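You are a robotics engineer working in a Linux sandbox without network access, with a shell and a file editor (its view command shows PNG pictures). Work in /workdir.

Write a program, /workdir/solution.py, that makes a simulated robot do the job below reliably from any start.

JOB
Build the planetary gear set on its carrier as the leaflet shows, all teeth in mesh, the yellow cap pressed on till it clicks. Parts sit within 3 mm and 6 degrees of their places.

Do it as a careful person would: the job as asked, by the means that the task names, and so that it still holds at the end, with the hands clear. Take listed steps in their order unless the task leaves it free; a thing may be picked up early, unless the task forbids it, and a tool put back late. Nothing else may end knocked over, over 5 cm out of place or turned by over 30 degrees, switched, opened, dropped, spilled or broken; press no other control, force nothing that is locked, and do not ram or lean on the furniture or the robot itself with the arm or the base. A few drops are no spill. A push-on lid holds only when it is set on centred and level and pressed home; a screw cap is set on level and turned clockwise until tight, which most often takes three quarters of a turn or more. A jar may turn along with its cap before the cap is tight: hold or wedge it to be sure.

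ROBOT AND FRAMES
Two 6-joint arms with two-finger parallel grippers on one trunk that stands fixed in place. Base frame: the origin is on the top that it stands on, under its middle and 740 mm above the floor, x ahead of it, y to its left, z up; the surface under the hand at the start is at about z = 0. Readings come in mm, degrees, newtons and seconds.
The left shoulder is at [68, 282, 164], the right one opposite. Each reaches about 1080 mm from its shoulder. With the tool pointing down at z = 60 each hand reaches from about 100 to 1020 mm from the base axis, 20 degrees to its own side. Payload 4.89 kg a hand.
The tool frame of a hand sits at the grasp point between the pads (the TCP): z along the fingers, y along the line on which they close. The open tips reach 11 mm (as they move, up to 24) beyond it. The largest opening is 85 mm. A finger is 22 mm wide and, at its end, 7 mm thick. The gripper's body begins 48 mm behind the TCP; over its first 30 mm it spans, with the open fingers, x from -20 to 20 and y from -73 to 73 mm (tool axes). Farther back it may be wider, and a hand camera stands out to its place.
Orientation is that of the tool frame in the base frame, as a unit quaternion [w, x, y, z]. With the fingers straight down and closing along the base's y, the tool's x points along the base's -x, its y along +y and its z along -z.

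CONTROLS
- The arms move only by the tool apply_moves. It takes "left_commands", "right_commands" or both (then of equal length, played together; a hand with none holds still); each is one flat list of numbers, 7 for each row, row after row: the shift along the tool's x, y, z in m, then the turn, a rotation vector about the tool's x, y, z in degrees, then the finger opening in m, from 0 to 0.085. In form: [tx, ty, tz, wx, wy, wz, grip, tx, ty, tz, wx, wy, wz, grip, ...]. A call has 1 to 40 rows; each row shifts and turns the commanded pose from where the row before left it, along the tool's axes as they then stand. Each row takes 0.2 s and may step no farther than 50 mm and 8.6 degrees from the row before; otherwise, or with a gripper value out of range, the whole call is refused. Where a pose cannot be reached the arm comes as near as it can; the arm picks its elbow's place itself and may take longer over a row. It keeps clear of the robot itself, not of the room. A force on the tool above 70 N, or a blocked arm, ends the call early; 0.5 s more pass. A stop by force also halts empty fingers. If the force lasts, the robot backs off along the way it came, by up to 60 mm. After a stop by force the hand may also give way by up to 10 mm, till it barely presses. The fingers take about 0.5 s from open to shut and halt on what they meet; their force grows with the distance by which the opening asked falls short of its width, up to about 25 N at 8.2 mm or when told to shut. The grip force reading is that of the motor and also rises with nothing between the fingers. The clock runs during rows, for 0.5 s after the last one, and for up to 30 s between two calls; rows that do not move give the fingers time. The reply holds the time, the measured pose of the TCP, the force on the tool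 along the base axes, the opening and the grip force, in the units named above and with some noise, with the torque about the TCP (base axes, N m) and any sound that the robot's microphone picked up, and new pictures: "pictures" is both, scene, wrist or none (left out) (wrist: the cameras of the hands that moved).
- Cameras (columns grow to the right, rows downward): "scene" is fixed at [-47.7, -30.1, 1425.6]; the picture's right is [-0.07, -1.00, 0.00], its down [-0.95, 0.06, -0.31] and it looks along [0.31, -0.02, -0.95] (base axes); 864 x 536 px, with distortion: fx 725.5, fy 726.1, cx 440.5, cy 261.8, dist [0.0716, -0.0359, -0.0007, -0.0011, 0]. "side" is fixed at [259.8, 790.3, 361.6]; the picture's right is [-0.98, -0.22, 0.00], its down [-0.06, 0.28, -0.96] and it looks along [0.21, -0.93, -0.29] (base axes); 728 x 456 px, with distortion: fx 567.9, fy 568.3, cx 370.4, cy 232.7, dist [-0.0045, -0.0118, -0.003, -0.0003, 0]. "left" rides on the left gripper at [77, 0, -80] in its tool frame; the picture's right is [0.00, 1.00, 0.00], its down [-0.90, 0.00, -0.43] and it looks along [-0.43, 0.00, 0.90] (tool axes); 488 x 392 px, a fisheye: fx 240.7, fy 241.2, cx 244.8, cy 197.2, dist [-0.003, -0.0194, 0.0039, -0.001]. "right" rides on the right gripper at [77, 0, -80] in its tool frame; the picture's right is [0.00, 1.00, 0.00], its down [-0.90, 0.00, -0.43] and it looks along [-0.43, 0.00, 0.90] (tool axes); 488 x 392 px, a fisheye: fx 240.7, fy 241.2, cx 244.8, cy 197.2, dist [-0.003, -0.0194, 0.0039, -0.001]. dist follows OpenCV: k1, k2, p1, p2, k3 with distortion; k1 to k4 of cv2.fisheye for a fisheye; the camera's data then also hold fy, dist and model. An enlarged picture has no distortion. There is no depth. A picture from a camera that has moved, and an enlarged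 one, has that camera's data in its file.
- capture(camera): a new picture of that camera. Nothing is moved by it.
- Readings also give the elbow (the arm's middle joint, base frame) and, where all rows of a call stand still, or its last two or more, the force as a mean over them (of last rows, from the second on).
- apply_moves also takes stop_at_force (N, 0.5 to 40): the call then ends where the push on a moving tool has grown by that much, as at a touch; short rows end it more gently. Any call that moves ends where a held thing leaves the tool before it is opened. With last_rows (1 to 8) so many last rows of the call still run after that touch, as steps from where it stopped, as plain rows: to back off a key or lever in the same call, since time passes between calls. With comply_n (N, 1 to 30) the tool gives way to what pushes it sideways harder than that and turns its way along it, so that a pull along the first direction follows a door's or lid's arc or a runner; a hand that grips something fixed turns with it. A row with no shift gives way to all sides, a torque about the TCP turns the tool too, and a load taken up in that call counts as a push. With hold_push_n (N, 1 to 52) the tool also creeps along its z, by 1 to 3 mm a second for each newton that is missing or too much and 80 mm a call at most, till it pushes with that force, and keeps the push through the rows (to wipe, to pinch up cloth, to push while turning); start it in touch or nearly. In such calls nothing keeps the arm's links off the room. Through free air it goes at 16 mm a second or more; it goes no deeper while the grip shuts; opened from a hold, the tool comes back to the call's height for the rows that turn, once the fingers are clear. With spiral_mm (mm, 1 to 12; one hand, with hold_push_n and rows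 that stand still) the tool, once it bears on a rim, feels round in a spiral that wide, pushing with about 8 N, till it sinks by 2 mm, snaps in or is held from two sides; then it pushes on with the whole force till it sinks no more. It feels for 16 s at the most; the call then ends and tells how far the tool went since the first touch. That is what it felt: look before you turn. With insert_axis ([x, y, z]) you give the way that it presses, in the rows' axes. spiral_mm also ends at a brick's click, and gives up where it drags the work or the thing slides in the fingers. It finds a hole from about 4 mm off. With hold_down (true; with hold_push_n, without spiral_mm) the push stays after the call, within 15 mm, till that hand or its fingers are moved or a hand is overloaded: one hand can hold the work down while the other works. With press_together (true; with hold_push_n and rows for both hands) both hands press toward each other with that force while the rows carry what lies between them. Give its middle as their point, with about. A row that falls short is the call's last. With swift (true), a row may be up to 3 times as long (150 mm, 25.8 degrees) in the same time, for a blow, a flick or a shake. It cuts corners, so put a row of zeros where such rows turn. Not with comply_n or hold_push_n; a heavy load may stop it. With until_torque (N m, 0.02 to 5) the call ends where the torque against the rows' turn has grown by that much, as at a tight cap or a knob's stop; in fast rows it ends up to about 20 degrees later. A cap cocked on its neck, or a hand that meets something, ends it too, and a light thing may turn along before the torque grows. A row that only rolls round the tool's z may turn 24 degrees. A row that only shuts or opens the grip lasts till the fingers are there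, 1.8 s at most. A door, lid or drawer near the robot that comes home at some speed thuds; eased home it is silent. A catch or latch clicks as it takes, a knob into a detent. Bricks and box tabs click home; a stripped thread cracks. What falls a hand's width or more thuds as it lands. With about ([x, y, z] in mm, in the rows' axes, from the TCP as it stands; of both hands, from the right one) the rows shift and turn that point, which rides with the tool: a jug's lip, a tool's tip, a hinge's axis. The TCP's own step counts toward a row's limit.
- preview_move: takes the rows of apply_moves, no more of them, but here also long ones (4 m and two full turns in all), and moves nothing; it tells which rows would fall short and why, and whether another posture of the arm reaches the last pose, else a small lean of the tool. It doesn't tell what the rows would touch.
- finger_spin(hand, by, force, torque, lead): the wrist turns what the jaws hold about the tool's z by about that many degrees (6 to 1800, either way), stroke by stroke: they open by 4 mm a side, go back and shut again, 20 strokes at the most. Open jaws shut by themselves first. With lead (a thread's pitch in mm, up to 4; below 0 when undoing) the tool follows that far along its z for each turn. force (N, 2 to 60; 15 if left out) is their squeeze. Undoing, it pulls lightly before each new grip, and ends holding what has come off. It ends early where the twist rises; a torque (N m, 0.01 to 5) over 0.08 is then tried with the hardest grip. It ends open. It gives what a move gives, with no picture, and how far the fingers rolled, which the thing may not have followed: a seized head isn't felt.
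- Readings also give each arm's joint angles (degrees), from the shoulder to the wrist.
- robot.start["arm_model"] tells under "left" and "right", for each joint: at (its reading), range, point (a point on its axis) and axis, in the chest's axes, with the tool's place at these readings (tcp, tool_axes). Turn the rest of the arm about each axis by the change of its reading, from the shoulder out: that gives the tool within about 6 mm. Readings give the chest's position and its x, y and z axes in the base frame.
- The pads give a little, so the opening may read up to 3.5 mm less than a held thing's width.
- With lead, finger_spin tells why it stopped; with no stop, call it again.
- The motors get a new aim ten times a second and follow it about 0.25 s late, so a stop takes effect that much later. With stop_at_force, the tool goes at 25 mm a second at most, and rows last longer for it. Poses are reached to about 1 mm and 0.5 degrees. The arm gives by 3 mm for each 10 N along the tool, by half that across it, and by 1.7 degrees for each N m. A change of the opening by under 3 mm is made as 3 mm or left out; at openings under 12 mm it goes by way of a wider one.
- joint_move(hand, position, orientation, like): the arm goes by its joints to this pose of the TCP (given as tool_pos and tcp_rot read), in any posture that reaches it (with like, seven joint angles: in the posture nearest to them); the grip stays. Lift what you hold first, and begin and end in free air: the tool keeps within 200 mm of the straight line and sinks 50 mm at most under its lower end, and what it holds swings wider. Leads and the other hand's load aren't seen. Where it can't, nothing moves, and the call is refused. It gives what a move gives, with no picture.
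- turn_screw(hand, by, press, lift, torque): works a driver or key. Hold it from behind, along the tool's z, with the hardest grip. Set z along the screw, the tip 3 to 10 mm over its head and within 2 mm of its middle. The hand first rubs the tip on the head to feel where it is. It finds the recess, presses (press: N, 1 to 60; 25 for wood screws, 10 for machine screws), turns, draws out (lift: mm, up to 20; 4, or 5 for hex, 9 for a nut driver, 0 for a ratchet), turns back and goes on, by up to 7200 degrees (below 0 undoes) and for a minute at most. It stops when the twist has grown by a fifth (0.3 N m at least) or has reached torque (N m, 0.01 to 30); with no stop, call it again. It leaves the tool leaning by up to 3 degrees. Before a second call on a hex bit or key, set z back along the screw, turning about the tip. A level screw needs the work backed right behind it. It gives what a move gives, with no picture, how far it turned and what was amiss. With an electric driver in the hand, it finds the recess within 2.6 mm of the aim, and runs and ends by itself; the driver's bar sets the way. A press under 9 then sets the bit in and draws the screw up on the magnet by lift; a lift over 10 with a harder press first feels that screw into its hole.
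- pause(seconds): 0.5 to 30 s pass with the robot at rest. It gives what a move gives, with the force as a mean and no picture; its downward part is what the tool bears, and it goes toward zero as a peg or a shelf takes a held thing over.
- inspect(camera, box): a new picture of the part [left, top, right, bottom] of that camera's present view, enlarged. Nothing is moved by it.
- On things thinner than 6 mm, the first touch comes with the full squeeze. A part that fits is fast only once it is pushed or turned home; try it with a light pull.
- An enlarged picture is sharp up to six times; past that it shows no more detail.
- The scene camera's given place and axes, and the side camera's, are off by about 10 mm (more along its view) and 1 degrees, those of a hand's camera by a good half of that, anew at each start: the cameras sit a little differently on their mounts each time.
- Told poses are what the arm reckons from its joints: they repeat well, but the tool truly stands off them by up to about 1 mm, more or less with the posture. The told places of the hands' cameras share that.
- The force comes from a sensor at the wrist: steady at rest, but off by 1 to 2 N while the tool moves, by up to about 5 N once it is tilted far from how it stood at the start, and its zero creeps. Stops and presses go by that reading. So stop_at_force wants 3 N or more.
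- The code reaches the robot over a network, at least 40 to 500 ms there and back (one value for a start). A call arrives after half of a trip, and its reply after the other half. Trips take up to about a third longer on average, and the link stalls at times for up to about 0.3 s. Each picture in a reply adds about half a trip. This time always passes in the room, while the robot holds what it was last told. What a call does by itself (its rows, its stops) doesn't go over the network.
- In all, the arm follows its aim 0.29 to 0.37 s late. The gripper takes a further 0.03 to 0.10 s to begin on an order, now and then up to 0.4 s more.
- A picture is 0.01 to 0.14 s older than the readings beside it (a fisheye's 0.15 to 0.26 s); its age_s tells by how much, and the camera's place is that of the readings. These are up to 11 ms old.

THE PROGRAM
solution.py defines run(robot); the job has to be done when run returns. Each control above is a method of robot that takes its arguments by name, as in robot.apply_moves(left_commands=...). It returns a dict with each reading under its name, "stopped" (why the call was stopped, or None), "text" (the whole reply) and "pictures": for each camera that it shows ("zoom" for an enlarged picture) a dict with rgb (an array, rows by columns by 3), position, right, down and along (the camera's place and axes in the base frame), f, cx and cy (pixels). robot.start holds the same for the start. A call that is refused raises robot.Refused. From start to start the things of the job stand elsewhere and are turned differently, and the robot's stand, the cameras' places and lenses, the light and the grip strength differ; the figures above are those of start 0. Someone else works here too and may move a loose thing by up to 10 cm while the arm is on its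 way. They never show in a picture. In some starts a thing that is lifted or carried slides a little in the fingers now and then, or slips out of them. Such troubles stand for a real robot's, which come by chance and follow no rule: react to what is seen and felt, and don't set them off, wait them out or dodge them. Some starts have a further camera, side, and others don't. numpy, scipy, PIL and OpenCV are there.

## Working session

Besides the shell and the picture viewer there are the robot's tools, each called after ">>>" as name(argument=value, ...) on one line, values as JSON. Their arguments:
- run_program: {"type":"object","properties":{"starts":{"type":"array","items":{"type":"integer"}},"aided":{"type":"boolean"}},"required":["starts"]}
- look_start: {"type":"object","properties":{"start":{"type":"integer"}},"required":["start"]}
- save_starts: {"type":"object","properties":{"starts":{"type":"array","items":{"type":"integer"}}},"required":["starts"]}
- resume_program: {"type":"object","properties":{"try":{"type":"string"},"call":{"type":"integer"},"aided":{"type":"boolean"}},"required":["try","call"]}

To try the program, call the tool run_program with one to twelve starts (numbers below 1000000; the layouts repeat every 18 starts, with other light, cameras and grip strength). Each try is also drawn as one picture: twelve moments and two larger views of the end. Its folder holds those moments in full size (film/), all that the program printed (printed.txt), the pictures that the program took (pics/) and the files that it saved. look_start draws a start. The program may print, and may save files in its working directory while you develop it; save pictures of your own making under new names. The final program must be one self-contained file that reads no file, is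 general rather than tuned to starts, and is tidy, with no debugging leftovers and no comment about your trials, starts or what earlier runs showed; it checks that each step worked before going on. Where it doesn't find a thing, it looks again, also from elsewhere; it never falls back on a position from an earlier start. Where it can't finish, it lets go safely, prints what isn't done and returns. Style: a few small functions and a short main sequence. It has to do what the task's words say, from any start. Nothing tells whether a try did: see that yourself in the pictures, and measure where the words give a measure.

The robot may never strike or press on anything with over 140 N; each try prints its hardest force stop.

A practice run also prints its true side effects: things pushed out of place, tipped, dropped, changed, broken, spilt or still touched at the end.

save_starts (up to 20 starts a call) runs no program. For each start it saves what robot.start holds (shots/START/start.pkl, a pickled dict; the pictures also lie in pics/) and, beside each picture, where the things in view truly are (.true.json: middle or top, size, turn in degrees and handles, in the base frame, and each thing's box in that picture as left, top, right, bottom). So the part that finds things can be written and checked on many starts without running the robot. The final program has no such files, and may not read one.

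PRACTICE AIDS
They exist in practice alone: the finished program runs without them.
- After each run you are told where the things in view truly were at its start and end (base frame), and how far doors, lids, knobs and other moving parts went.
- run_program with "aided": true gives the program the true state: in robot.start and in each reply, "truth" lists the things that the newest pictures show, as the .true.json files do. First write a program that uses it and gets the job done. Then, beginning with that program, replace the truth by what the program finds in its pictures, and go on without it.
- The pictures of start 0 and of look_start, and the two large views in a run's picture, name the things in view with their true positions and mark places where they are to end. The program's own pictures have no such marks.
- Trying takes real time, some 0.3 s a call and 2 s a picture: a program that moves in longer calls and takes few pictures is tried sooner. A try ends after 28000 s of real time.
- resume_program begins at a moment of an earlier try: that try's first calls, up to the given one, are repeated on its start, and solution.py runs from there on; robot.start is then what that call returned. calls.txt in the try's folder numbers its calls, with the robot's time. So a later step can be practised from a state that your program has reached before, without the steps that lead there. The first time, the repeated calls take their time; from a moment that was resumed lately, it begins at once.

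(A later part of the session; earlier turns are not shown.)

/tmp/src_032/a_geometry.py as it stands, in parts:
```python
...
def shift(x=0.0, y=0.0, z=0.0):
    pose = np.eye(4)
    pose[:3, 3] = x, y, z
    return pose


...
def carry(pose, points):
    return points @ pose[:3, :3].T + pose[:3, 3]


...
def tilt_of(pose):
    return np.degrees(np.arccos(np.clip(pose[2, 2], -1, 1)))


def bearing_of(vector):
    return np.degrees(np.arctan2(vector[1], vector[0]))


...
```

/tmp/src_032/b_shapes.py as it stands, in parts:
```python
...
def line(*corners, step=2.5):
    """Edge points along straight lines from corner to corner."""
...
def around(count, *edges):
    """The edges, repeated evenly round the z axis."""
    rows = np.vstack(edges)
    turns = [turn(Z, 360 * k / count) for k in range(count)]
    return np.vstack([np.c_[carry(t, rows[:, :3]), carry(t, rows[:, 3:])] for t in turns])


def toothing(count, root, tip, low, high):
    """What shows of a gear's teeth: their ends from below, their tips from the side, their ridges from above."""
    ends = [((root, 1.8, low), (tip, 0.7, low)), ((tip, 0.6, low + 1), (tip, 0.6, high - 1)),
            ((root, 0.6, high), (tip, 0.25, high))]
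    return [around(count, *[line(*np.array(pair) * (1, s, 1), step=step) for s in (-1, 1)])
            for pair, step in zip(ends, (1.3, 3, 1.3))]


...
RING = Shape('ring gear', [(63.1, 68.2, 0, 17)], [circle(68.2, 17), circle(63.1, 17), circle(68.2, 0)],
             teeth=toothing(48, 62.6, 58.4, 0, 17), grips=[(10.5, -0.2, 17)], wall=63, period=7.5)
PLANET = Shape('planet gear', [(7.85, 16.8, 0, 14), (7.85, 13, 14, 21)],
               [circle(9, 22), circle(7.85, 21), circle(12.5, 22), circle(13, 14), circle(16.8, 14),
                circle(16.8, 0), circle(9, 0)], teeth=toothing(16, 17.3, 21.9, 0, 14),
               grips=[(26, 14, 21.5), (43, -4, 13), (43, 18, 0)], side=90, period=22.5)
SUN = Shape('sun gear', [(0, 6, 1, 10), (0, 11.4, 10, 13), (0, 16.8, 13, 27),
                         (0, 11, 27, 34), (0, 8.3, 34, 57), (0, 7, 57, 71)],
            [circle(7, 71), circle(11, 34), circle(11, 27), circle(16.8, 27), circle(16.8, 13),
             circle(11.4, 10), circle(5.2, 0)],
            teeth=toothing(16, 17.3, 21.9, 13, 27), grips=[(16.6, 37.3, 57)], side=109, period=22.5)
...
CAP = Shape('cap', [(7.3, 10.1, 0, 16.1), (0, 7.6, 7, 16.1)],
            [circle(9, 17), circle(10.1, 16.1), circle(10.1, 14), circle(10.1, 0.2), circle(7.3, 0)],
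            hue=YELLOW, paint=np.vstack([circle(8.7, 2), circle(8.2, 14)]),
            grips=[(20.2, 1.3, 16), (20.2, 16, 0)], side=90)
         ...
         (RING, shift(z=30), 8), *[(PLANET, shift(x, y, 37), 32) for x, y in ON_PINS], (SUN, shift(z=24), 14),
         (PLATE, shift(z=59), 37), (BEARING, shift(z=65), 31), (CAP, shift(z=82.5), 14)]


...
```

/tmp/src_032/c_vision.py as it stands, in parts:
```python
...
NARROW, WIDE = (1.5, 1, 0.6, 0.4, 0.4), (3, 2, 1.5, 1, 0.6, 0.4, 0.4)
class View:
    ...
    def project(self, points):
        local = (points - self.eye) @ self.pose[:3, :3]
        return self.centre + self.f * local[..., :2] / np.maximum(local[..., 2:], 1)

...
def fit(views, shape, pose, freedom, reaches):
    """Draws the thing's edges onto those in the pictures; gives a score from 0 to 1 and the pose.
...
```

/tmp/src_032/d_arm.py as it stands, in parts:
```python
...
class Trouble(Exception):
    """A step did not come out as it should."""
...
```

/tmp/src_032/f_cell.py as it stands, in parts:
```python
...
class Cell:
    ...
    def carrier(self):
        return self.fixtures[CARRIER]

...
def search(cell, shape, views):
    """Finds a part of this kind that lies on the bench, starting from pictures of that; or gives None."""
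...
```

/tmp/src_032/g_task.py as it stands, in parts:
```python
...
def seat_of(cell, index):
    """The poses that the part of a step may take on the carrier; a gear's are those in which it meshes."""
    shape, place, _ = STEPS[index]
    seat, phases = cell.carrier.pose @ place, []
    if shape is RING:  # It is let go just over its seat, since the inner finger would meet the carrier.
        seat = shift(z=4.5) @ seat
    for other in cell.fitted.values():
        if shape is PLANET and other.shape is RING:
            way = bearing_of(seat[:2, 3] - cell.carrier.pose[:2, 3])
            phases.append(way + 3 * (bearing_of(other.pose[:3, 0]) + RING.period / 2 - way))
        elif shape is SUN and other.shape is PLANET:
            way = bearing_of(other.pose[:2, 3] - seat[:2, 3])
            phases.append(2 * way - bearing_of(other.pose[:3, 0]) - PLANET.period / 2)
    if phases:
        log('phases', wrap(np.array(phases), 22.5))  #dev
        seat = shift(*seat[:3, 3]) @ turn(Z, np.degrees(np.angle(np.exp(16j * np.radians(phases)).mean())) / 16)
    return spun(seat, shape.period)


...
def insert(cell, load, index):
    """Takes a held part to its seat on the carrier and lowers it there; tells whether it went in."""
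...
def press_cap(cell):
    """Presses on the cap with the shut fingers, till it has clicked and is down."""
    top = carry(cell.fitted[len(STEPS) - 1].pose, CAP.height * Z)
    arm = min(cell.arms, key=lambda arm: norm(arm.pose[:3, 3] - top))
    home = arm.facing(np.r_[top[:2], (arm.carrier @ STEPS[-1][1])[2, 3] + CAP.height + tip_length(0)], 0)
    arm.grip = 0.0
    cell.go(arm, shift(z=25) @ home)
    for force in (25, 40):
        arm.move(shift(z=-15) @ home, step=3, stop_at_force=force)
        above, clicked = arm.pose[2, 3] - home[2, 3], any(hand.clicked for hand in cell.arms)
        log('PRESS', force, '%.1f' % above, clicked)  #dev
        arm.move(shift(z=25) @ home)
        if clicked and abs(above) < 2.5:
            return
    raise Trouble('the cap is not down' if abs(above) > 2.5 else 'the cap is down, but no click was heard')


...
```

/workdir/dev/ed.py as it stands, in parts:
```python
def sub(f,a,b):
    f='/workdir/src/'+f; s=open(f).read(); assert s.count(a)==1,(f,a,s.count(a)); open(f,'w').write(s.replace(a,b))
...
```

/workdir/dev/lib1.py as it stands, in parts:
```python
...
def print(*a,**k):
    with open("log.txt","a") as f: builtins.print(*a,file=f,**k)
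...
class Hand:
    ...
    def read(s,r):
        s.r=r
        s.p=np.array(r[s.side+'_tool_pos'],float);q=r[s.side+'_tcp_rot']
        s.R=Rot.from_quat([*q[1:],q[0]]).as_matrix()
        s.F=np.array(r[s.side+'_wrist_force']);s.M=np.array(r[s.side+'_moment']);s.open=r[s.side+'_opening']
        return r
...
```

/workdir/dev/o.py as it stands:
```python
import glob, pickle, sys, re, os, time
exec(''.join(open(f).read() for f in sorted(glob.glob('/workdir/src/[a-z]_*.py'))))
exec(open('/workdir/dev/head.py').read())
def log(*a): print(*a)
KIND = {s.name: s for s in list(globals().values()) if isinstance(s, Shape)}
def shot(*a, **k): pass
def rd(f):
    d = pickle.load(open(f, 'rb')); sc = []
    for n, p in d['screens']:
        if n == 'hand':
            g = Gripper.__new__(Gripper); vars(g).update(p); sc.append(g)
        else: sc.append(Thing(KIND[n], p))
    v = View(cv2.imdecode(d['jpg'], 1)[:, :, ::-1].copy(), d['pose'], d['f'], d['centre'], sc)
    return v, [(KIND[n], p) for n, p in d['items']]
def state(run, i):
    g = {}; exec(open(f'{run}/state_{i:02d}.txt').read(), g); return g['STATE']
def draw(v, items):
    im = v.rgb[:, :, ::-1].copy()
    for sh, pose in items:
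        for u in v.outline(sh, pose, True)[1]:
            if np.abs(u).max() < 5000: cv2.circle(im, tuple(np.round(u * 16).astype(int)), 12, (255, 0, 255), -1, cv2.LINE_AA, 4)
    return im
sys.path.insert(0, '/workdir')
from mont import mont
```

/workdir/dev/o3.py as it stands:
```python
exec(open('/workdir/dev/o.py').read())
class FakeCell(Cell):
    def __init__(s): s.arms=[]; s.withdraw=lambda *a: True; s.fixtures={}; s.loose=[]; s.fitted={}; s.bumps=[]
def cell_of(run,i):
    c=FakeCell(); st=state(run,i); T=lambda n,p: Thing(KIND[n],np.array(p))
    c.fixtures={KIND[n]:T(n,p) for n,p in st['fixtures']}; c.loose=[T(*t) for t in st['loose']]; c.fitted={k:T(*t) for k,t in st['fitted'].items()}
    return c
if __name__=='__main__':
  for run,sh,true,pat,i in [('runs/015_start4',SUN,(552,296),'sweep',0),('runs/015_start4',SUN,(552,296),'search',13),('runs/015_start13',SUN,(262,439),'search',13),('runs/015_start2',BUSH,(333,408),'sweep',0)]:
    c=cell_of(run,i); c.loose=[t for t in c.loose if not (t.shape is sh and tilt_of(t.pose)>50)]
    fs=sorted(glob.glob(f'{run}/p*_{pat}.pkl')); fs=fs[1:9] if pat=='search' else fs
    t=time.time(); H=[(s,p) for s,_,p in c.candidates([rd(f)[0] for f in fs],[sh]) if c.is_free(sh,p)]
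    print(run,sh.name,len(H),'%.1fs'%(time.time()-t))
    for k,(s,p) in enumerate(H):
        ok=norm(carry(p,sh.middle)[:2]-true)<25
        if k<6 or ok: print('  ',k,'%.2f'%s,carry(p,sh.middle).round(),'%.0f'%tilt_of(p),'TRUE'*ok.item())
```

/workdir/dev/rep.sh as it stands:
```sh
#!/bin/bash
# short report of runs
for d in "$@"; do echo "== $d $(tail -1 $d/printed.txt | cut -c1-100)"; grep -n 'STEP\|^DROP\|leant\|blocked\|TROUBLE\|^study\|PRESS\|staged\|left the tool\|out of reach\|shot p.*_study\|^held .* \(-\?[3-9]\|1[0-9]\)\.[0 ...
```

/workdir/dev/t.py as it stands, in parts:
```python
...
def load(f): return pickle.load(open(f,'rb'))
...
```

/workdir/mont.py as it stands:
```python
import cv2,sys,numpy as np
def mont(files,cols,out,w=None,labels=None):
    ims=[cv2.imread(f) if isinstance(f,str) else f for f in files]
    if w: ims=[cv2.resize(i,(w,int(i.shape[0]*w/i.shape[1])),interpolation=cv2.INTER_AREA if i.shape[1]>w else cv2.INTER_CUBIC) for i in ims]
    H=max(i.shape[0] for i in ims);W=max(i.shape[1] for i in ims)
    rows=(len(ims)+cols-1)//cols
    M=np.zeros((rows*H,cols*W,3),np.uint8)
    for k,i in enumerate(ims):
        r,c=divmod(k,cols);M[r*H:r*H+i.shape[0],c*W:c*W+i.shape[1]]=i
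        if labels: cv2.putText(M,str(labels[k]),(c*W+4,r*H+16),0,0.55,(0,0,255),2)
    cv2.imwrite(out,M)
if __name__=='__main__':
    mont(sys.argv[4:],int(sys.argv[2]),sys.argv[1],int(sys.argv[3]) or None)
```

```bash
cd /workdir; cat > /tmp/r1.py <<'E'
exec(open('/workdir/dev/o.py').read())
for run in ['026_start67','032_start302','032_start304','032_start308','032_start309']:
    run='runs/'+run
    L=open(run+'/log.txt').read().split('STEP 8 ')[1].split('STEP 9 ')[0].split('\n')
    g=[l for l in L if 'open 1' in l][-1]
    gp=np.array(re.search(r'\[([^\]]*)\]',g).group(1).split(),float)
    for i in (9,10,11,12,13,17):
        st=state(run,i); c=np.array(dict(st['fixtures'])['carrier']); r=np.array(st['fitted'][8][1])
        print(run,i,'grasp dir %.0f'%bearing_of(gp-c[:3,3]),'high side %.0f'%bearing_of(-r[:2,2]),'tilt %.1f'%tilt_of(r),'offset dir %.0f %.1f'%(bearing_of((r-c)[:2,3]),norm((r-c)[:2,3])),'z %.1f'%(r[2,3]-30), 'low %.1f high %.1f'%tuple(r[2,3]-30+s*58*np.radians(tilt_of(r)) for s in (-1,1)))
    for f in sorted(glob.glob(run+'/p*.pkl'))[-3:]:
        print('   ',[t for t in pickle.load(open(f,'rb'))['truth'] if 'ring' in t['name'] and 'bear' not in t['name']])
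E
python3 /tmp/r1.py
```

```text
runs/026_start67 9 grasp dir 137 high side -17 tilt 2.4 offset dir 156 1.8 z 2.6 low 0.2 high 5.0
runs/026_start67 10 grasp dir 137 high side -44 tilt 2.4 offset dir 4 0.8 z 2.3 low -0.1 high 4.7
runs/026_start67 11 grasp dir 137 high side -76 tilt 1.9 offset dir 70 0.2 z 1.9 low -0.1 high 3.8
runs/026_start67 12 grasp dir 137 high side -36 tilt 1.8 offset dir 31 0.5 z 1.5 low -0.4 high 3.3
runs/026_start67 13 grasp dir 137 high side -56 tilt 1.5 offset dir 60 0.4 z 1.0 low -0.5 high 2.5
runs/026_start67 17 grasp dir 137 high side -56 tilt 1.5 offset dir 54 0.9 z 1.0 low -0.5 high 2.5
    [{'name': 'ring gear', 'centre': [385.0, 1.0, 39.0], 'size': [136.0, 136.0, 17.0], 'yaw': -15.0, 'tilt': 0, 'foot_top_z': [30.0, 47.0]}]
    [{'name': 'ring gear', 'centre': [385.0, 1.0, 39.0], 'size': [136.0, 136.0, 17.0], 'yaw': -15.0, 'tilt': 0, 'foot_top_z': [30.0, 47.0]}]
    [{'name': 'ring gear', 'centre': [385.0, 1.0, 39.0], 'size': [136.0, 136.0, 17.0], 'yaw': -15.0, 'tilt': 0, 'foot_top_z': [30.0, 47.0]}]
runs/032_start302 9 grasp dir 134 high side 108 tilt 1.4 offset dir -60 0.7 z 2.9 low 1.4 high 4.3
runs/032_start302 10 grasp dir 134 high side 106 tilt 1.6 offset dir -68 0.6 z 2.7 low 1.1 high 4.3
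runs/032_start302 11 grasp dir 135 high side 81 tilt 2.2 offset dir -54 0.7 z 2.4 low 0.3 high 4.6
runs/032_start302 12 grasp dir 134 high side 99 tilt 2.0 offset dir -178 0.9 z 2.2 low 0.2 high 4.1
runs/032_start302 13 grasp dir 134 high side 72 tilt 1.5 offset dir -27 0.2 z 1.7 low 0.1 high 3.2
runs/032_start302 17 grasp dir 135 high side 72 tilt 1.5 offset dir -168 0.4 z 1.7 low 0.1 high 3.2
    [{'name': 'ring gear', 'centre': [335.0, 49.0, 39.0], 'size': [136.0, 136.0, 17.0], 'yaw': 143.0, 'tilt': 0, 'foot_top_z': [30.0, 47.0]}]
    [{'name': 'ring gear', 'centre': [335.0, 49.0, 39.0], 'size': [136.0, 136.0, 17.0], 'yaw': 143.0, 'tilt': 0, 'foot_top_z': [30.0, 47.0]}]
    [{'name': 'ring gear', 'centre': [335.0, 49.0, 39.0], 'size': [136.0, 136.0, 17.0], 'yaw': 143.0, 'tilt': 0, 'foot_top_z': [30.0, 47.0]}]
runs/032_start304 9 grasp dir 47 high side -162 tilt 1.9 offset dir 47 1.0 z 1.6 low -0.4 high 3.5
runs/032_start304 10 grasp dir 47 high side -152 tilt 2.1 offset dir 51 1.0 z 1.5 low -0.6 high 3.6
runs/032_start304 11 grasp dir 47 high side -142 tilt 1.6 offset dir 116 1.0 z 1.3 low -0.3 high 3.0
runs/032_start304 12 grasp dir 47 high side -135 tilt 1.2 offset dir 127 0.6 z 1.1 low -0.1 high 2.3
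runs/032_start304 13 grasp dir 47 high side -143 tilt 1.4 offset dir 110 0.5 z 0.8 low -0.6 high 2.2
runs/032_start304 17 grasp dir 47 high side -143 tilt 1.4 offset dir 110 0.5 z 0.8 low -0.6 high 2.2
    [{'name': 'ring gear', 'centre': [385.0, 0.0, 39.0], 'size': [136.0, 136.0, 17.0], 'yaw': 137.0, 'tilt': 0, 'foot_top_z': [30.0, 47.0]}]
    [{'name': 'ring gear', 'centre': [385.0, 0.0, 39.0], 'size': [136.0, 136.0, 17.0], 'yaw': 137.0, 'tilt': 0, 'foot_top_z': [30.0, 47.0]}]
    [{'name': 'ring gear', 'centre': [385.0, 0.0, 39.0], 'size': [136.0, 136.0, 17.0], 'yaw': 137.0, 'tilt': 0, 'foot_top_z': [30.0, 47.0]}]
runs/032_start308 9 grasp dir 137 high side 27 tilt 1.7 offset dir -146 1.6 z 1.9 low 0.2 high 3.7
runs/032_start308 10 grasp dir 137 high side -13 tilt 2.0 offset dir 18 1.3 z 1.5 low -0.5 high 3.6
runs/032_start308 11 grasp dir 137 high side -25 tilt 2.3 offset dir 1 0.9 z 1.3 low -1.0 high 3.7
runs/032_start308 12 grasp dir 137 high side -34 tilt 2.4 offset dir -14 1.0 z 1.1 low -1.2 high 3.5
runs/032_start308 13 grasp dir 137 high side -40 tilt 2.2 offset dir 3 0.8 z 0.9 low -1.3 high 3.2
runs/032_start308 17 grasp dir 136 high side -40 tilt 2.2 offset dir 48 1.0 z 0.9 low -1.3 high 3.2
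    [{'name': 'ring gear', 'centre': [386.0, 0.0, 39.0], 'size': [136.0, 136.0, 17.0], 'yaw': -129.0, 'tilt': 0, 'foot_top_z': [30.0, 47.0]}]
    [{'name': 'ring gear', 'centre': [386.0, 0.0, 39.0], 'size': [136.0, 136.0, 17.0], 'yaw': -129.0, 'tilt': 0, 'foot_top_z': [30.0, 47.0]}]
    [{'name': 'ring gear', 'centre': [386.0, 0.0, 39.0], 'size': [136.0, 136.0, 17.0], 'yaw': -129.0, 'tilt': 0, 'foot_top_z': [30.0, 47.0]}]
runs/032_start309 9 grasp dir 136 high side -20 tilt 2.1 offset dir 169 1.1 z 1.8 low -0.4 high 3.9
runs/032_start309 10 grasp dir 136 high side -55 tilt 1.9 offset dir -49 1.0 z 1.4 low -0.5 high 3.3
runs/032_start309 11 grasp dir 136 high side -78 tilt 1.8 offset dir -70 0.7 z 1.1 low -0.8 high 3.0
runs/032_start309 12 grasp dir 136 high side -108 tilt 1.7 offset dir 176 0.7 z 0.7 low -1.0 high 2.4
runs/032_start309 13 grasp dir 136 high side -128 tilt 1.4 offset dir -144 0.5 z 0.4 low -1.1 high 1.8
runs/032_start309 17 grasp dir 136 high side -128 tilt 1.4 offset dir -144 0.5 z 0.4 low -1.1 high 1.8
    [{'name': 'ring gear', 'centre': [384.0, 101.0, 39.0], 'size': [136.0, 136.0, 17.0], 'yaw': -46.0, 'tilt': 0, 'foot_top_z': [30.0, 47.0]}]
    [{'name': 'ring gear', 'centre': [384.0, 101.0, 39.0], 'size': [136.0, 136.0, 17.0], 'yaw': -46.0, 'tilt': 0, 'foot_top_z': [30.0, 47.0]}]
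    [{'name': 'ring gear', 'centre': [384.0, 101.0, 39.0], 'size': [136.0, 136.0, 17.0], 'yaw': -46.0, 'tilt': 0, 'foot_top_z': [30.0, 47.0]}]
```

```bash
cd /workdir; N=80 dev/rep.sh runs/032_start305; cat dev/o9.py | head -30
```

```text
== runs/032_start305 The gear set is built.
 s2 120: l t268 [380.3 23.3 102.4] open 0.0 29.1 SLIP row 7
 s2 121:T the pin slipped out of the fingers [379.8 23.6 55.1]
 s2 159:study pin [398.9 81.7 11. ] 0.4 [404.0 112.4 15.6] tilt 87.8 yaw -101.2 p039 [pin, [399, 90, 17], 90]
 s8 351:T the ring gear is not where it was [ 324.3 -482.1 8.5 ]
 s8 385:study ring gear [ 324.3 -482.1 8.5 ] 0.7 [ 325.5 -481.3 5.8] tilt 4.5 yaw -106.9 p091 
 s9 435: r t674 [ 424.7 -100.4 129. ] open 0.0 29.4 SLIP row 9
 s9 436:T the planet gear slipped out of the fingers [ 424.5 -100.6 89.4]
 s9 484:study planet gear [ 578.5 -157.5 11. ] 0.4 [ 597.8 -156.3 8.6] tilt 1.2 yaw -50.6 p120 [planet gear, [598, -156, 11], 180]
 s9 503:T the fingers did not get hold of the planet gear [ 598.7 -156.4 17.4]
 s9 537:study planet gear [ 578.5 -149.5 11. ] 0.4 [ 597.6 -156.6 8.8] tilt 0.4 yaw -50.7 p142 [planet gear, [598, -156, 11], 180]
 s11 627: r t915 [161.9 -93.3 127.9] open 0.0 29.4 SLIP row 4
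 s11 628:T the planet gear slipped out of the fingers [161.3 -93.6 88.8]
 s11 666:study planet gear [ 578.5 -157.5 11. ] 0.0 [ 598.9 -149.9 17.7 ] tilt 85.5 yaw -169.0 p174 [planet gear, [598, -156, 11], 180]
 s11 671:study planet gear [ 598.4 -177.4 11. ] 0.0 [ 598.6 -144.2 24.2] tilt 97.0 yaw -159.2 p176 [planet gear, [598, -156, 11], 180]
 s11 677:study planet gear [ 95.6 -73.7 11. ] 0.8 [105.7 -86.7 -0.3] tilt 1.1 yaw -54.9 p178 [planet gear, [598, -156, 11], 180]
 s12 733:T the fingers did not get hold of the planet gear [ 597.7 -156.6 19.4]
 s12 767:study planet gear [ 586.4 -137.6 11. ] 0.4 [ 597.6 -156.2 8.1] tilt 1.9 yaw -50.8 p205 [planet gear, [598, -156, 11], 180]
 s12 772:study planet gear [ 378.9 -508.5 11. ] 0.2 [ 391.6 -506.3 17.8] tilt 87.2 yaw 156.5 p207 [planet gear, [598, -156, 11], 180]
 s12 777:study planet gear [ 398.9 -492.5 11. ] 0.1 [ 393.8 -505.3 18.2] tilt 89.6 yaw 156.0 p209 [planet gear, [598, -156, 11], 180]
 s12 782:study planet gear [ 578.5 -165.5 11. ] 0.4 [ 597.7 -156.6 22. ] tilt 178.1 yaw -102.9 p211 [planet gear, [598, -156, 11], 180]
 s12 801:T the fingers did not get hold of the planet gear [ 597.8 -156.6 19.1]
 s12 835:study planet gear [ 378.9 -480.6 11. ] 0.1 [ 392.3 -504.6 18.6] tilt 90.6 yaw 151.1 p233 [planet gear, [598, -156, 11], 180]
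 s12 840:study planet gear [ 370.9 -420.8 11. ] 0.0 [ 370.8 -459.5 21.6] tilt 111.7 yaw 52.4 p235 [planet gear, [598, -156, 11], 180]
 s12 845:study planet gear [ 598.4 -177.4 11. ] 0.4 [ 597.8 -156.7 21.5] tilt 179.9 yaw 103.4 p237 [planet gear, [598, -156, 11], 180]
 s12 850:study planet gear [ 586.4 -137.6 11. ] 0.4 [ 598.5 -156.1 7.8] tilt 3.0 yaw -5.6 p239 [planet gear, [598, -156, 11], 180]
 s12 854:PLAN planet gear [ 597.8 -156.7 21.5] tilt 179.9 yaw 103.4 | right [ 586.4 -158.4 29.4] tilt 31.9 yaw 8.5 staged
 s12 866: r t1338 [ 535.2 -192.2 97.5] open 0.0 28.4 SLIP row 26
 s12 867:T the planet gear slipped out of the fingers [ 533.4 -198.5 85.3]
 s12 905:study planet gear [ 502.6 -241.3 11. ] 0.5 [ 521.0 -249.5 22.1] tilt 179.8 yaw 108.9 p261 [planet gear, [521, -249, 11], 180]
 s12 909:PLAN planet gear [ 521.0 -249.5 22.1] tilt 179.8 yaw 108.9 | right [ 512.2 -256.8 30.0] tilt 31.8 yaw 39.9 staged
 s12 920: r t1455 [ 516.6 -237. 78.2] open 0.0 30.4 SLIP row 5
 s12 921:T the planet gear slipped out of the fingers [ 522.2 -229.6 68.1]
 s12 959:study planet gear [ 458.7 -177.4 11. ] 0.4 [ 449.8 -195.4 23.1] tilt 89.7 yaw 21.0 p283 [planet gear, [460, -190, 22], 90]
 s12 964:PLAN planet gear [ 449.8 -195.4 23.1] tilt 89.7 yaw 21.0 | left [ 471.3 -182.2 36.7] tilt 41.7 yaw -148.4 staged
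 s12 987:PLAN planet gear [ 535.5 -145.4 21.9 ] tilt 90.0 yaw 100.0 | right [ 524.5 -122.4 33.1] tilt 43.0 yaw -56.2 staged
 s14 1084:T the carrier plate slipped out of the fingers [ 464.8 -291.4 31.2]
 s14 1122:study carrier plate [ 465.4 -291.4 13. ] 0.9 [ 463.1 -290.1 10.6] tilt 0.2 yaw 92.2 p321 
 s17 1208:PRESS 25 0.0 True
exec(open('/workdir/dev/o3.py').read().split("if __name__")[0])
class R:
    start=pickle.load(open('/workdir/shots/0/start.pkl','rb'))
def full(run,i):
    c=cell_of(run,i); c.arms=[Arm(R,s) for s in ('left','right')]; c.decoys=[]
    for a,d in zip(c.arms,state(run,i)['arms']): a.carrier=np.array(d['carrier']); a.reaches=lambda *p:True
    c.clutter=WALL + c.fixtures[LEAFLET].pose[0, 3] * X
    return c
def chainx(c,part,i):
    for k in range(4):
        t=time.time()
        try: (arm,w,tool),T=plan(c,part,i)
        except Trouble as e: print('   ',e,'%.1fs'%(time.time()-t)); return
        hold=inv(tool)@part.pose
        print('   ',desc(part.pose),'|',arm.side,w,desc(tool@DOWN),'lean %.0f'%(180-tilt_of(hold)),'low %.1f'%Gripper(tool,w).lowest(),carry(inv(hold),Z*tip_length(w)).round(1),'staged'*(T is not None),'%.1fs'%(time.time()-t))
        if T is None: return
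        part.pose=next(releases(arm,hold,w,T,c.obstacles(part)))[1]@hold
if __name__=='__main__':
    c=full('runs/017_start4',13); part=[t for t in c.loose if t.shape is SUN][0]; chainx(c,part,13)
    for sh,i,tilts in ((RING,8,[0]),(PIN,0,[90]),(BUSH,4,[99,180]),(PLANET,9,[90,180]),(SUN,13,[109]),(BEARING,15,[90]),(CAP,16,[90,180])):
        for tl in tilts:
            for yaw in (0,180):
                c=full('runs/015_start9',i); part=[t for t in c.loose if t.shape is sh][0]
                p=turn(Z,yaw)@turn(Y,tl); part.pose=shift(*c.free_spot(np.array([560,-100,0])))@shift(z=-carry(p,sh.skin)[:,2].min())@p
                print(sh.name,tl,yaw); chainx(c,part,i)
```

```bash
cd /workdir; r=runs/032_start305; python3 mont.py v/b.png 4 400 $r/p120_study.jpg $r/p121_study.jpg $r/p142_study.jpg $r/p143_study.jpg $r/p205_study.jpg $r/p206_study.jpg $r/p211_study.jpg $r/p212_study.jpg
```

```text
(no output)
```

View /workdir/v/b.png

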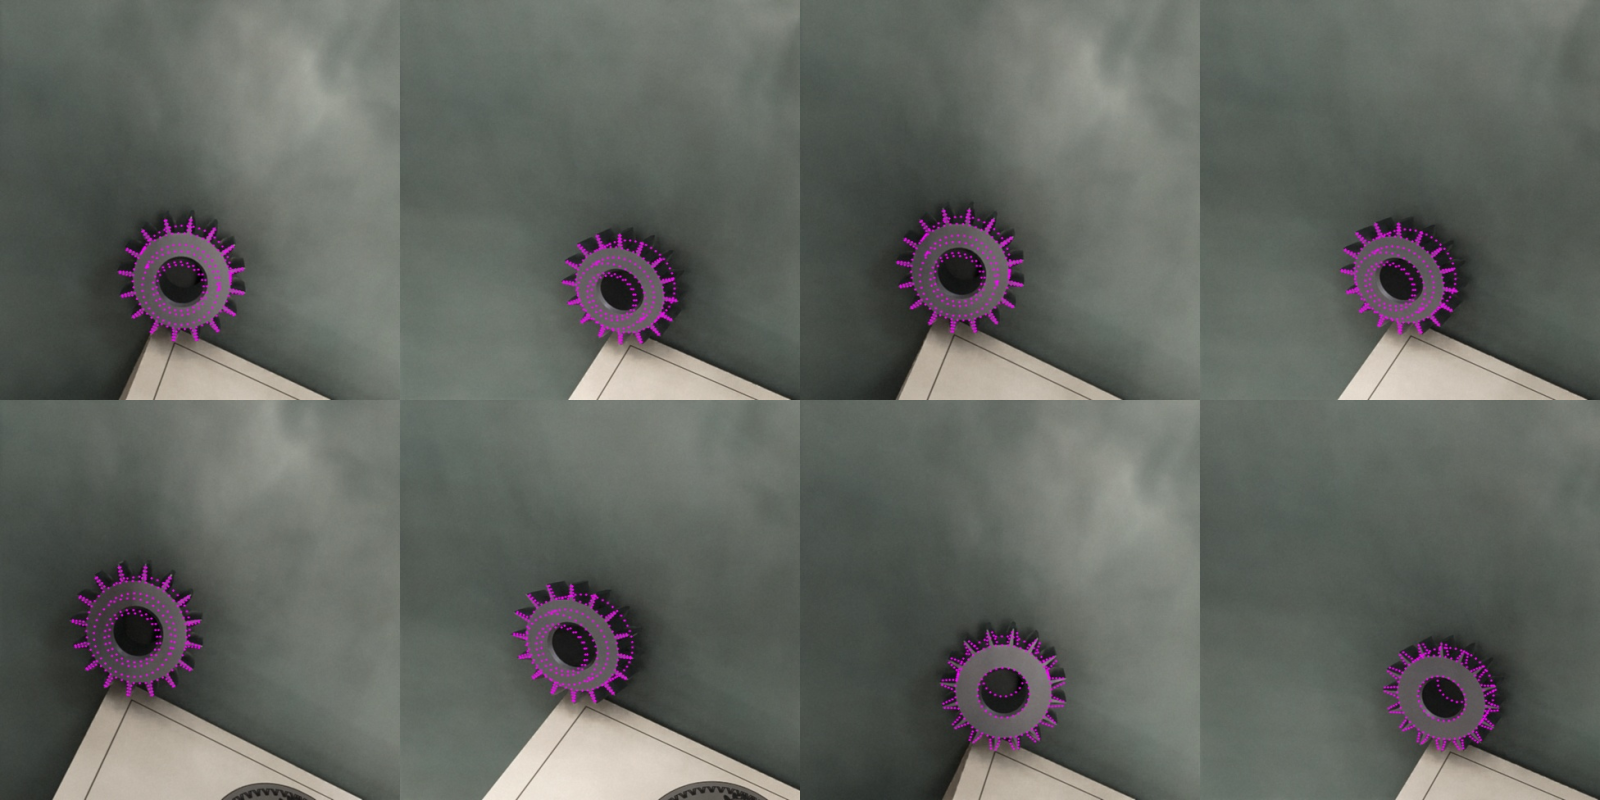

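```bash
cd /workdir; cat > /tmp/r2.py <<'E'
exec(open('/workdir/dev/o.py').read())
r='runs/032_start305/'
ims=[]
for f in ('p211_study','p212_study','p261_study','p262_study'):
    v,items=rd(r+f+'.pkl'); c=v.project(carry(items[0][1],PLANET.middle)).astype(int)
    for im in (v.rgb[:,:,::-1],draw(v,items)):
        ims.append(cv2.resize(im[max(0,c[1]-130):c[1]+130,max(0,c[0]-130):c[0]+130],(450,450),interpolation=cv2.INTER_CUBIC))
cv2.imwrite('v/b.png',np.vstack([np.hstack(ims[0::2]),np.hstack(ims[1::2])]))
# all pictures that show a turned-over planet or sun
n=0
for f in sorted(glob.glob('runs/0[23]*/p*.pkl')):
    if not re.search('planet|sun|study|held',f): continue
    try: d=pickle.load(open(f,'rb'))
    except Exception: continue
    for nme,p in d['items']:
        if nme in('planet gear','sun gear') and tilt_of(p)>60:
            n+=1; print(f,nme,'%.0f'%tilt_of(p),carry(p,KIND[nme].middle).round(),[(t['centre'],t['tilt']) for t in d.get('truth',[]) if t['name']==nme and t['tilt']>30])
E
python3 /tmp/r2.py > /tmp/r2.txt; wc -l /tmp/r2.txt; grep planet /tmp/r2.txt | awk '$4>140' | head -60
```

```text
131 /tmp/r2.txt
runs/032_start301/p125_study.pkl planet gear 179 [542.  -8.  10.] [([543.0, -8.0, 11.0], 180)]
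runs/032_start301/p126_study.pkl planet gear 179 [542.  -8.  10.] [([543.0, -8.0, 11.0], 180)]
runs/032_start301/p127_planet_gear.pkl planet gear 180 [542.  -8.  10.] [([543.0, -8.0, 11.0], 180)]
runs/032_start301/p128_planet_gear.pkl planet gear 179 [542.  -9.  11.] [([543.0, -8.0, 11.0], 180)]
runs/032_start305/p211_study.pkl planet gear 178 [ 598. -157.   11.] [([598.0, -156.0, 11.0], 180)]
runs/032_start305/p212_study.pkl planet gear 178 [ 598. -157.   11.] [([598.0, -156.0, 11.0], 180)]
runs/032_start305/p237_study.pkl planet gear 180 [ 598. -157.   11.] [([598.0, -156.0, 11.0], 180)]
runs/032_start305/p238_study.pkl planet gear 180 [ 598. -157.   11.] [([598.0, -156.0, 11.0], 180)]
runs/032_start305/p241_planet_gear.pkl planet gear 180 [ 598. -156.   11.] [([598.0, -156.0, 11.0], 180)]
runs/032_start305/p242_planet_gear.pkl planet gear 180 [ 598. -156.   11.] [([598.0, -156.0, 11.0], 180)]
runs/032_start305/p261_study.pkl planet gear 180 [ 521. -250.   11.] [([521.0, -249.0, 11.0], 180)]
runs/032_start305/p262_study.pkl planet gear 180 [ 521. -250.   11.] [([521.0, -249.0, 11.0], 180)]
runs/032_start305/p263_planet_gear.pkl planet gear 180 [ 521. -249.   11.] [([521.0, -249.0, 11.0], 180)]
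runs/032_start305/p264_planet_gear.pkl planet gear 180 [ 522. -249.   10.] [([521.0, -249.0, 11.0], 180)]
```

View /workdir/v/b.png

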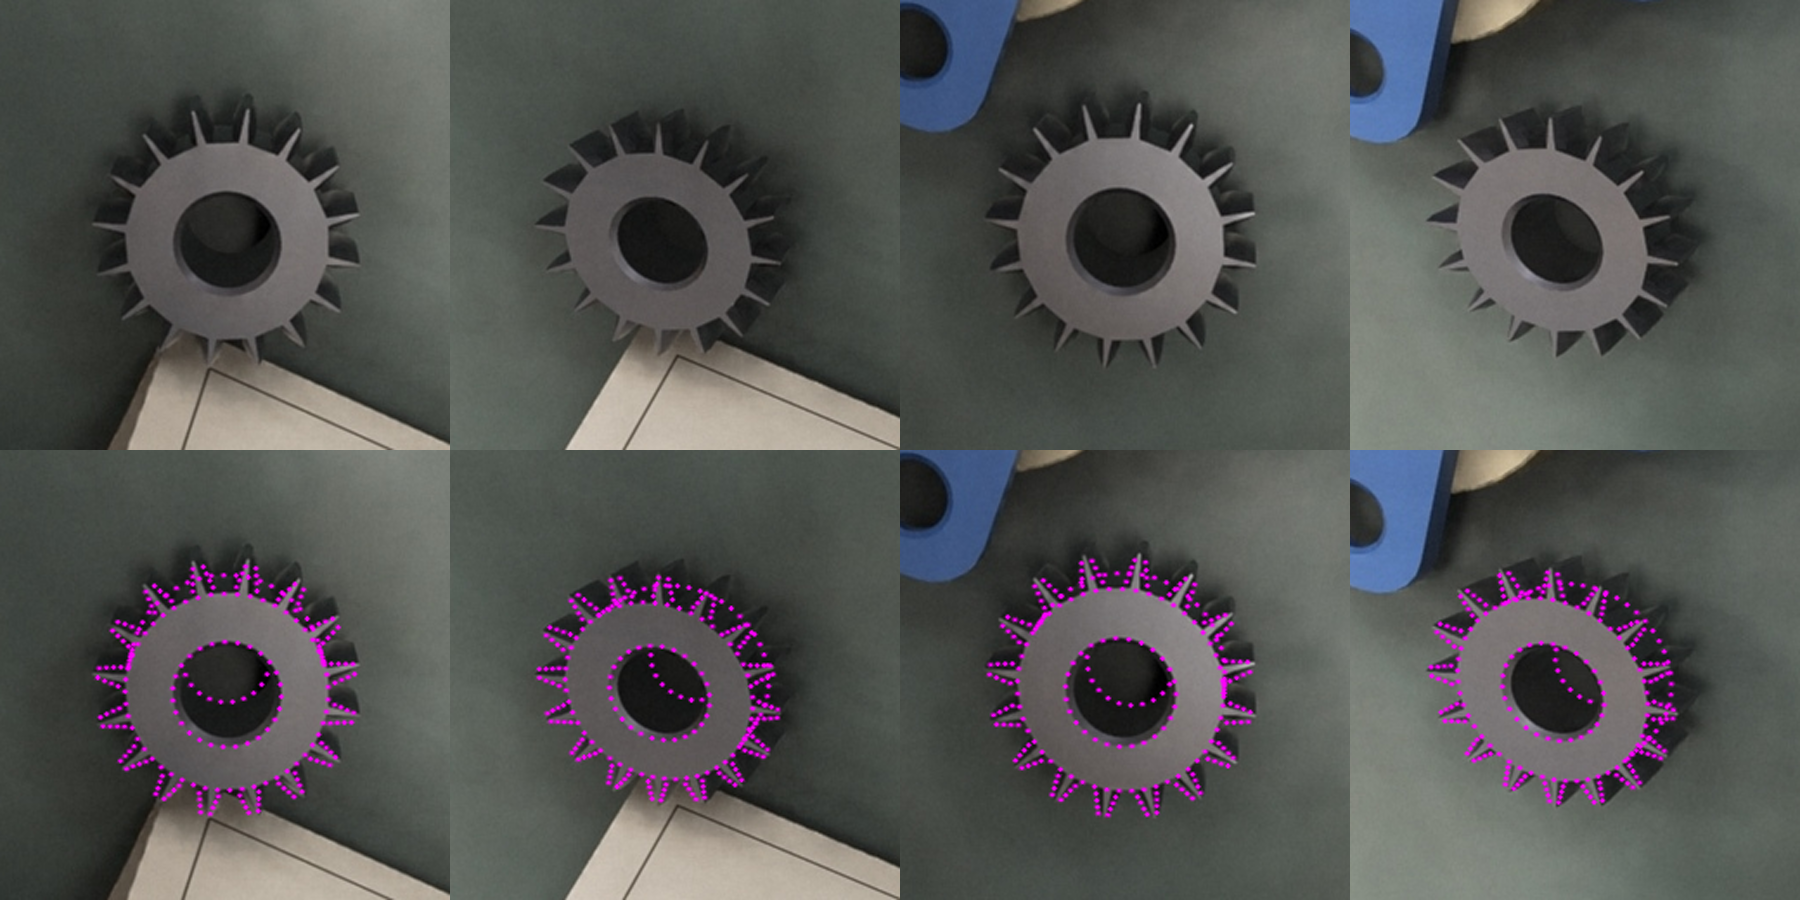

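```bash
cd /workdir; cat > /tmp/r3.py <<'E'
exec(open('/workdir/dev/o.py').read())
def ridges(count,root,tip,z): return around(count,*[line((root,0.6*s,z),(tip,0.25*s,z),step=1.3) for s in (-1,1)])
new={PLANET:ridges(16,17.3,21.9,0),SUN:ridges(16,17.3,21.9,13)}
old={k:k.teeth[0] for k in new}
for f in sorted(glob.glob('runs/0[123]*/p*.pkl')):
    if not re.search('planet|sun|study|held',f): continue
    try: v,items=rd(f)
    except Exception: continue
    for sh,p in items:
        if sh in new:
            e=carry(inv(p),v.eye); sl=(e[2]-sh.teeth[1][:,2].mean())/norm(e[:2])
            if sl<-0.75:
                out=[]
                for m in (old,new):
                    sh.teeth[0]=m[sh]; out.append(fit([v],sh,p,(2,2,1,3,3,10),NARROW)[0])
                if max(out)>0.25: print(f,sh.name,'tilt %.0f slope %.1f old %.2f new %.2f'%(tilt_of(p),sl,*out))
E
python3 /tmp/r3.py
```

```text
runs/018_start4/p145_study.pkl sun gear tilt 161 slope -1.5 old 0.32 new 0.34
runs/018_start4/p146_study.pkl sun gear tilt 161 slope -1.3 old 0.28 new 0.39
runs/018_start4/p169_study.pkl sun gear tilt 162 slope -2.1 old 0.37 new 0.39
runs/018_start4/p179_study.pkl sun gear tilt 148 slope -3.7 old 0.35 new 0.41
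runs/018_start4/p234_study.pkl sun gear tilt 164 slope -1.4 old 0.20 new 0.31
runs/018_start4/p238_study.pkl sun gear tilt 152 slope -1.3 old 0.21 new 0.25
runs/018_start4/p259_study.pkl sun gear tilt 161 slope -4.3 old 0.25 new 0.25
runs/018_start4/p260_study.pkl sun gear tilt 161 slope -1.9 old 0.31 new 0.39
runs/018_start4/p290_study.pkl sun gear tilt 156 slope -1.2 old 0.21 new 0.25
runs/028_start214/p111_study.pkl planet gear tilt 131 slope -0.8 old 0.33 new 0.51
runs/028_start214/p112_study.pkl planet gear tilt 131 slope -0.8 old 0.38 new 0.55
runs/028_start214/p116_planet_gear.pkl planet gear tilt 131 slope -1.3 old 0.37 new 0.57
runs/032_start301/p125_study.pkl planet gear tilt 179 slope -3.8 old 0.49 new 0.68
runs/032_start301/p126_study.pkl planet gear tilt 179 slope -2.0 old 0.45 new 0.63
runs/032_start301/p127_planet_gear.pkl planet gear tilt 180 slope -1.3 old 0.39 new 0.59
runs/032_start305/p211_study.pkl planet gear tilt 178 slope -3.3 old 0.49 new 0.69
runs/032_start305/p212_study.pkl planet gear tilt 178 slope -2.2 old 0.42 new 0.61
runs/032_start305/p237_study.pkl planet gear tilt 180 slope -4.2 old 0.56 new 0.77
runs/032_start305/p238_study.pkl planet gear tilt 180 slope -2.8 old 0.43 new 0.64
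runs/032_start305/p241_planet_gear.pkl planet gear tilt 180 slope -1.2 old 0.40 new 0.60
runs/032_start305/p261_study.pkl planet gear tilt 180 slope -3.6 old 0.52 new 0.73
runs/032_start305/p262_study.pkl planet gear tilt 180 slope -2.0 old 0.45 new 0.64
runs/032_start305/p263_planet_gear.pkl planet gear tilt 180 slope -1.2 old 0.38 new 0.62
```

```bash
cd /workdir; cat > /tmp/e.py <<'E'
import sys; sys.path.insert(0,'/workdir/dev')
from ed import sub
sub('b_shapes.py','''    """What shows of a gear's teeth: their ends from below, their tips from the side, their ridges from above."""
    ends = [((root, 1.8, low), (tip, 0.7, low)), ((tip''','''    """What shows of a gear's teeth: ridges from below, their tips from the side, and ridges from above."""
    ends = [((root, 0.6, low), (tip, 0.25, low)), ((tip''')
sub('b_shapes.py','''(CAP, shift(z=82.5), 14)]
''','''(CAP, shift(z=82.5), 11.5)]
# Let go just over their seats: the ring as the inner finger would meet the carrier, the cap to be pressed on.
LET_GO_AT = {RING: 4.5, CAP: 2.5}
''')
sub('g_task.py','''    seat, phases = cell.carrier.pose @ place, []
    if shape is RING:  # It is let go just over its seat, since the inner finger would meet the carrier.
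        seat = shift(z=4.5) @ seat
''','''    seat, phases = shift(z=LET_GO_AT.get(shape, 0)) @ cell.carrier.pose @ place, []
''')
sub('g_task.py','''        if clicked and abs(above) < 2.5:
            return
    raise Trouble('the cap is not down' if abs(above) > 2.5 else''','''        if clicked and abs(above) < 3:
            return
    raise Trouble('the cap is not down' if abs(above) >= 3 else''')
E
python3 /tmp/e.py; ./mk.sh; grep -n "LET_GO" src/*
```

```text
src/b_shapes.py:156:LET_GO_AT = {RING: 4.5, CAP: 2.5}
src/g_task.py:87:    seat, phases = shift(z=LET_GO_AT.get(shape, 0)) @ cell.carrier.pose @ place, []
```

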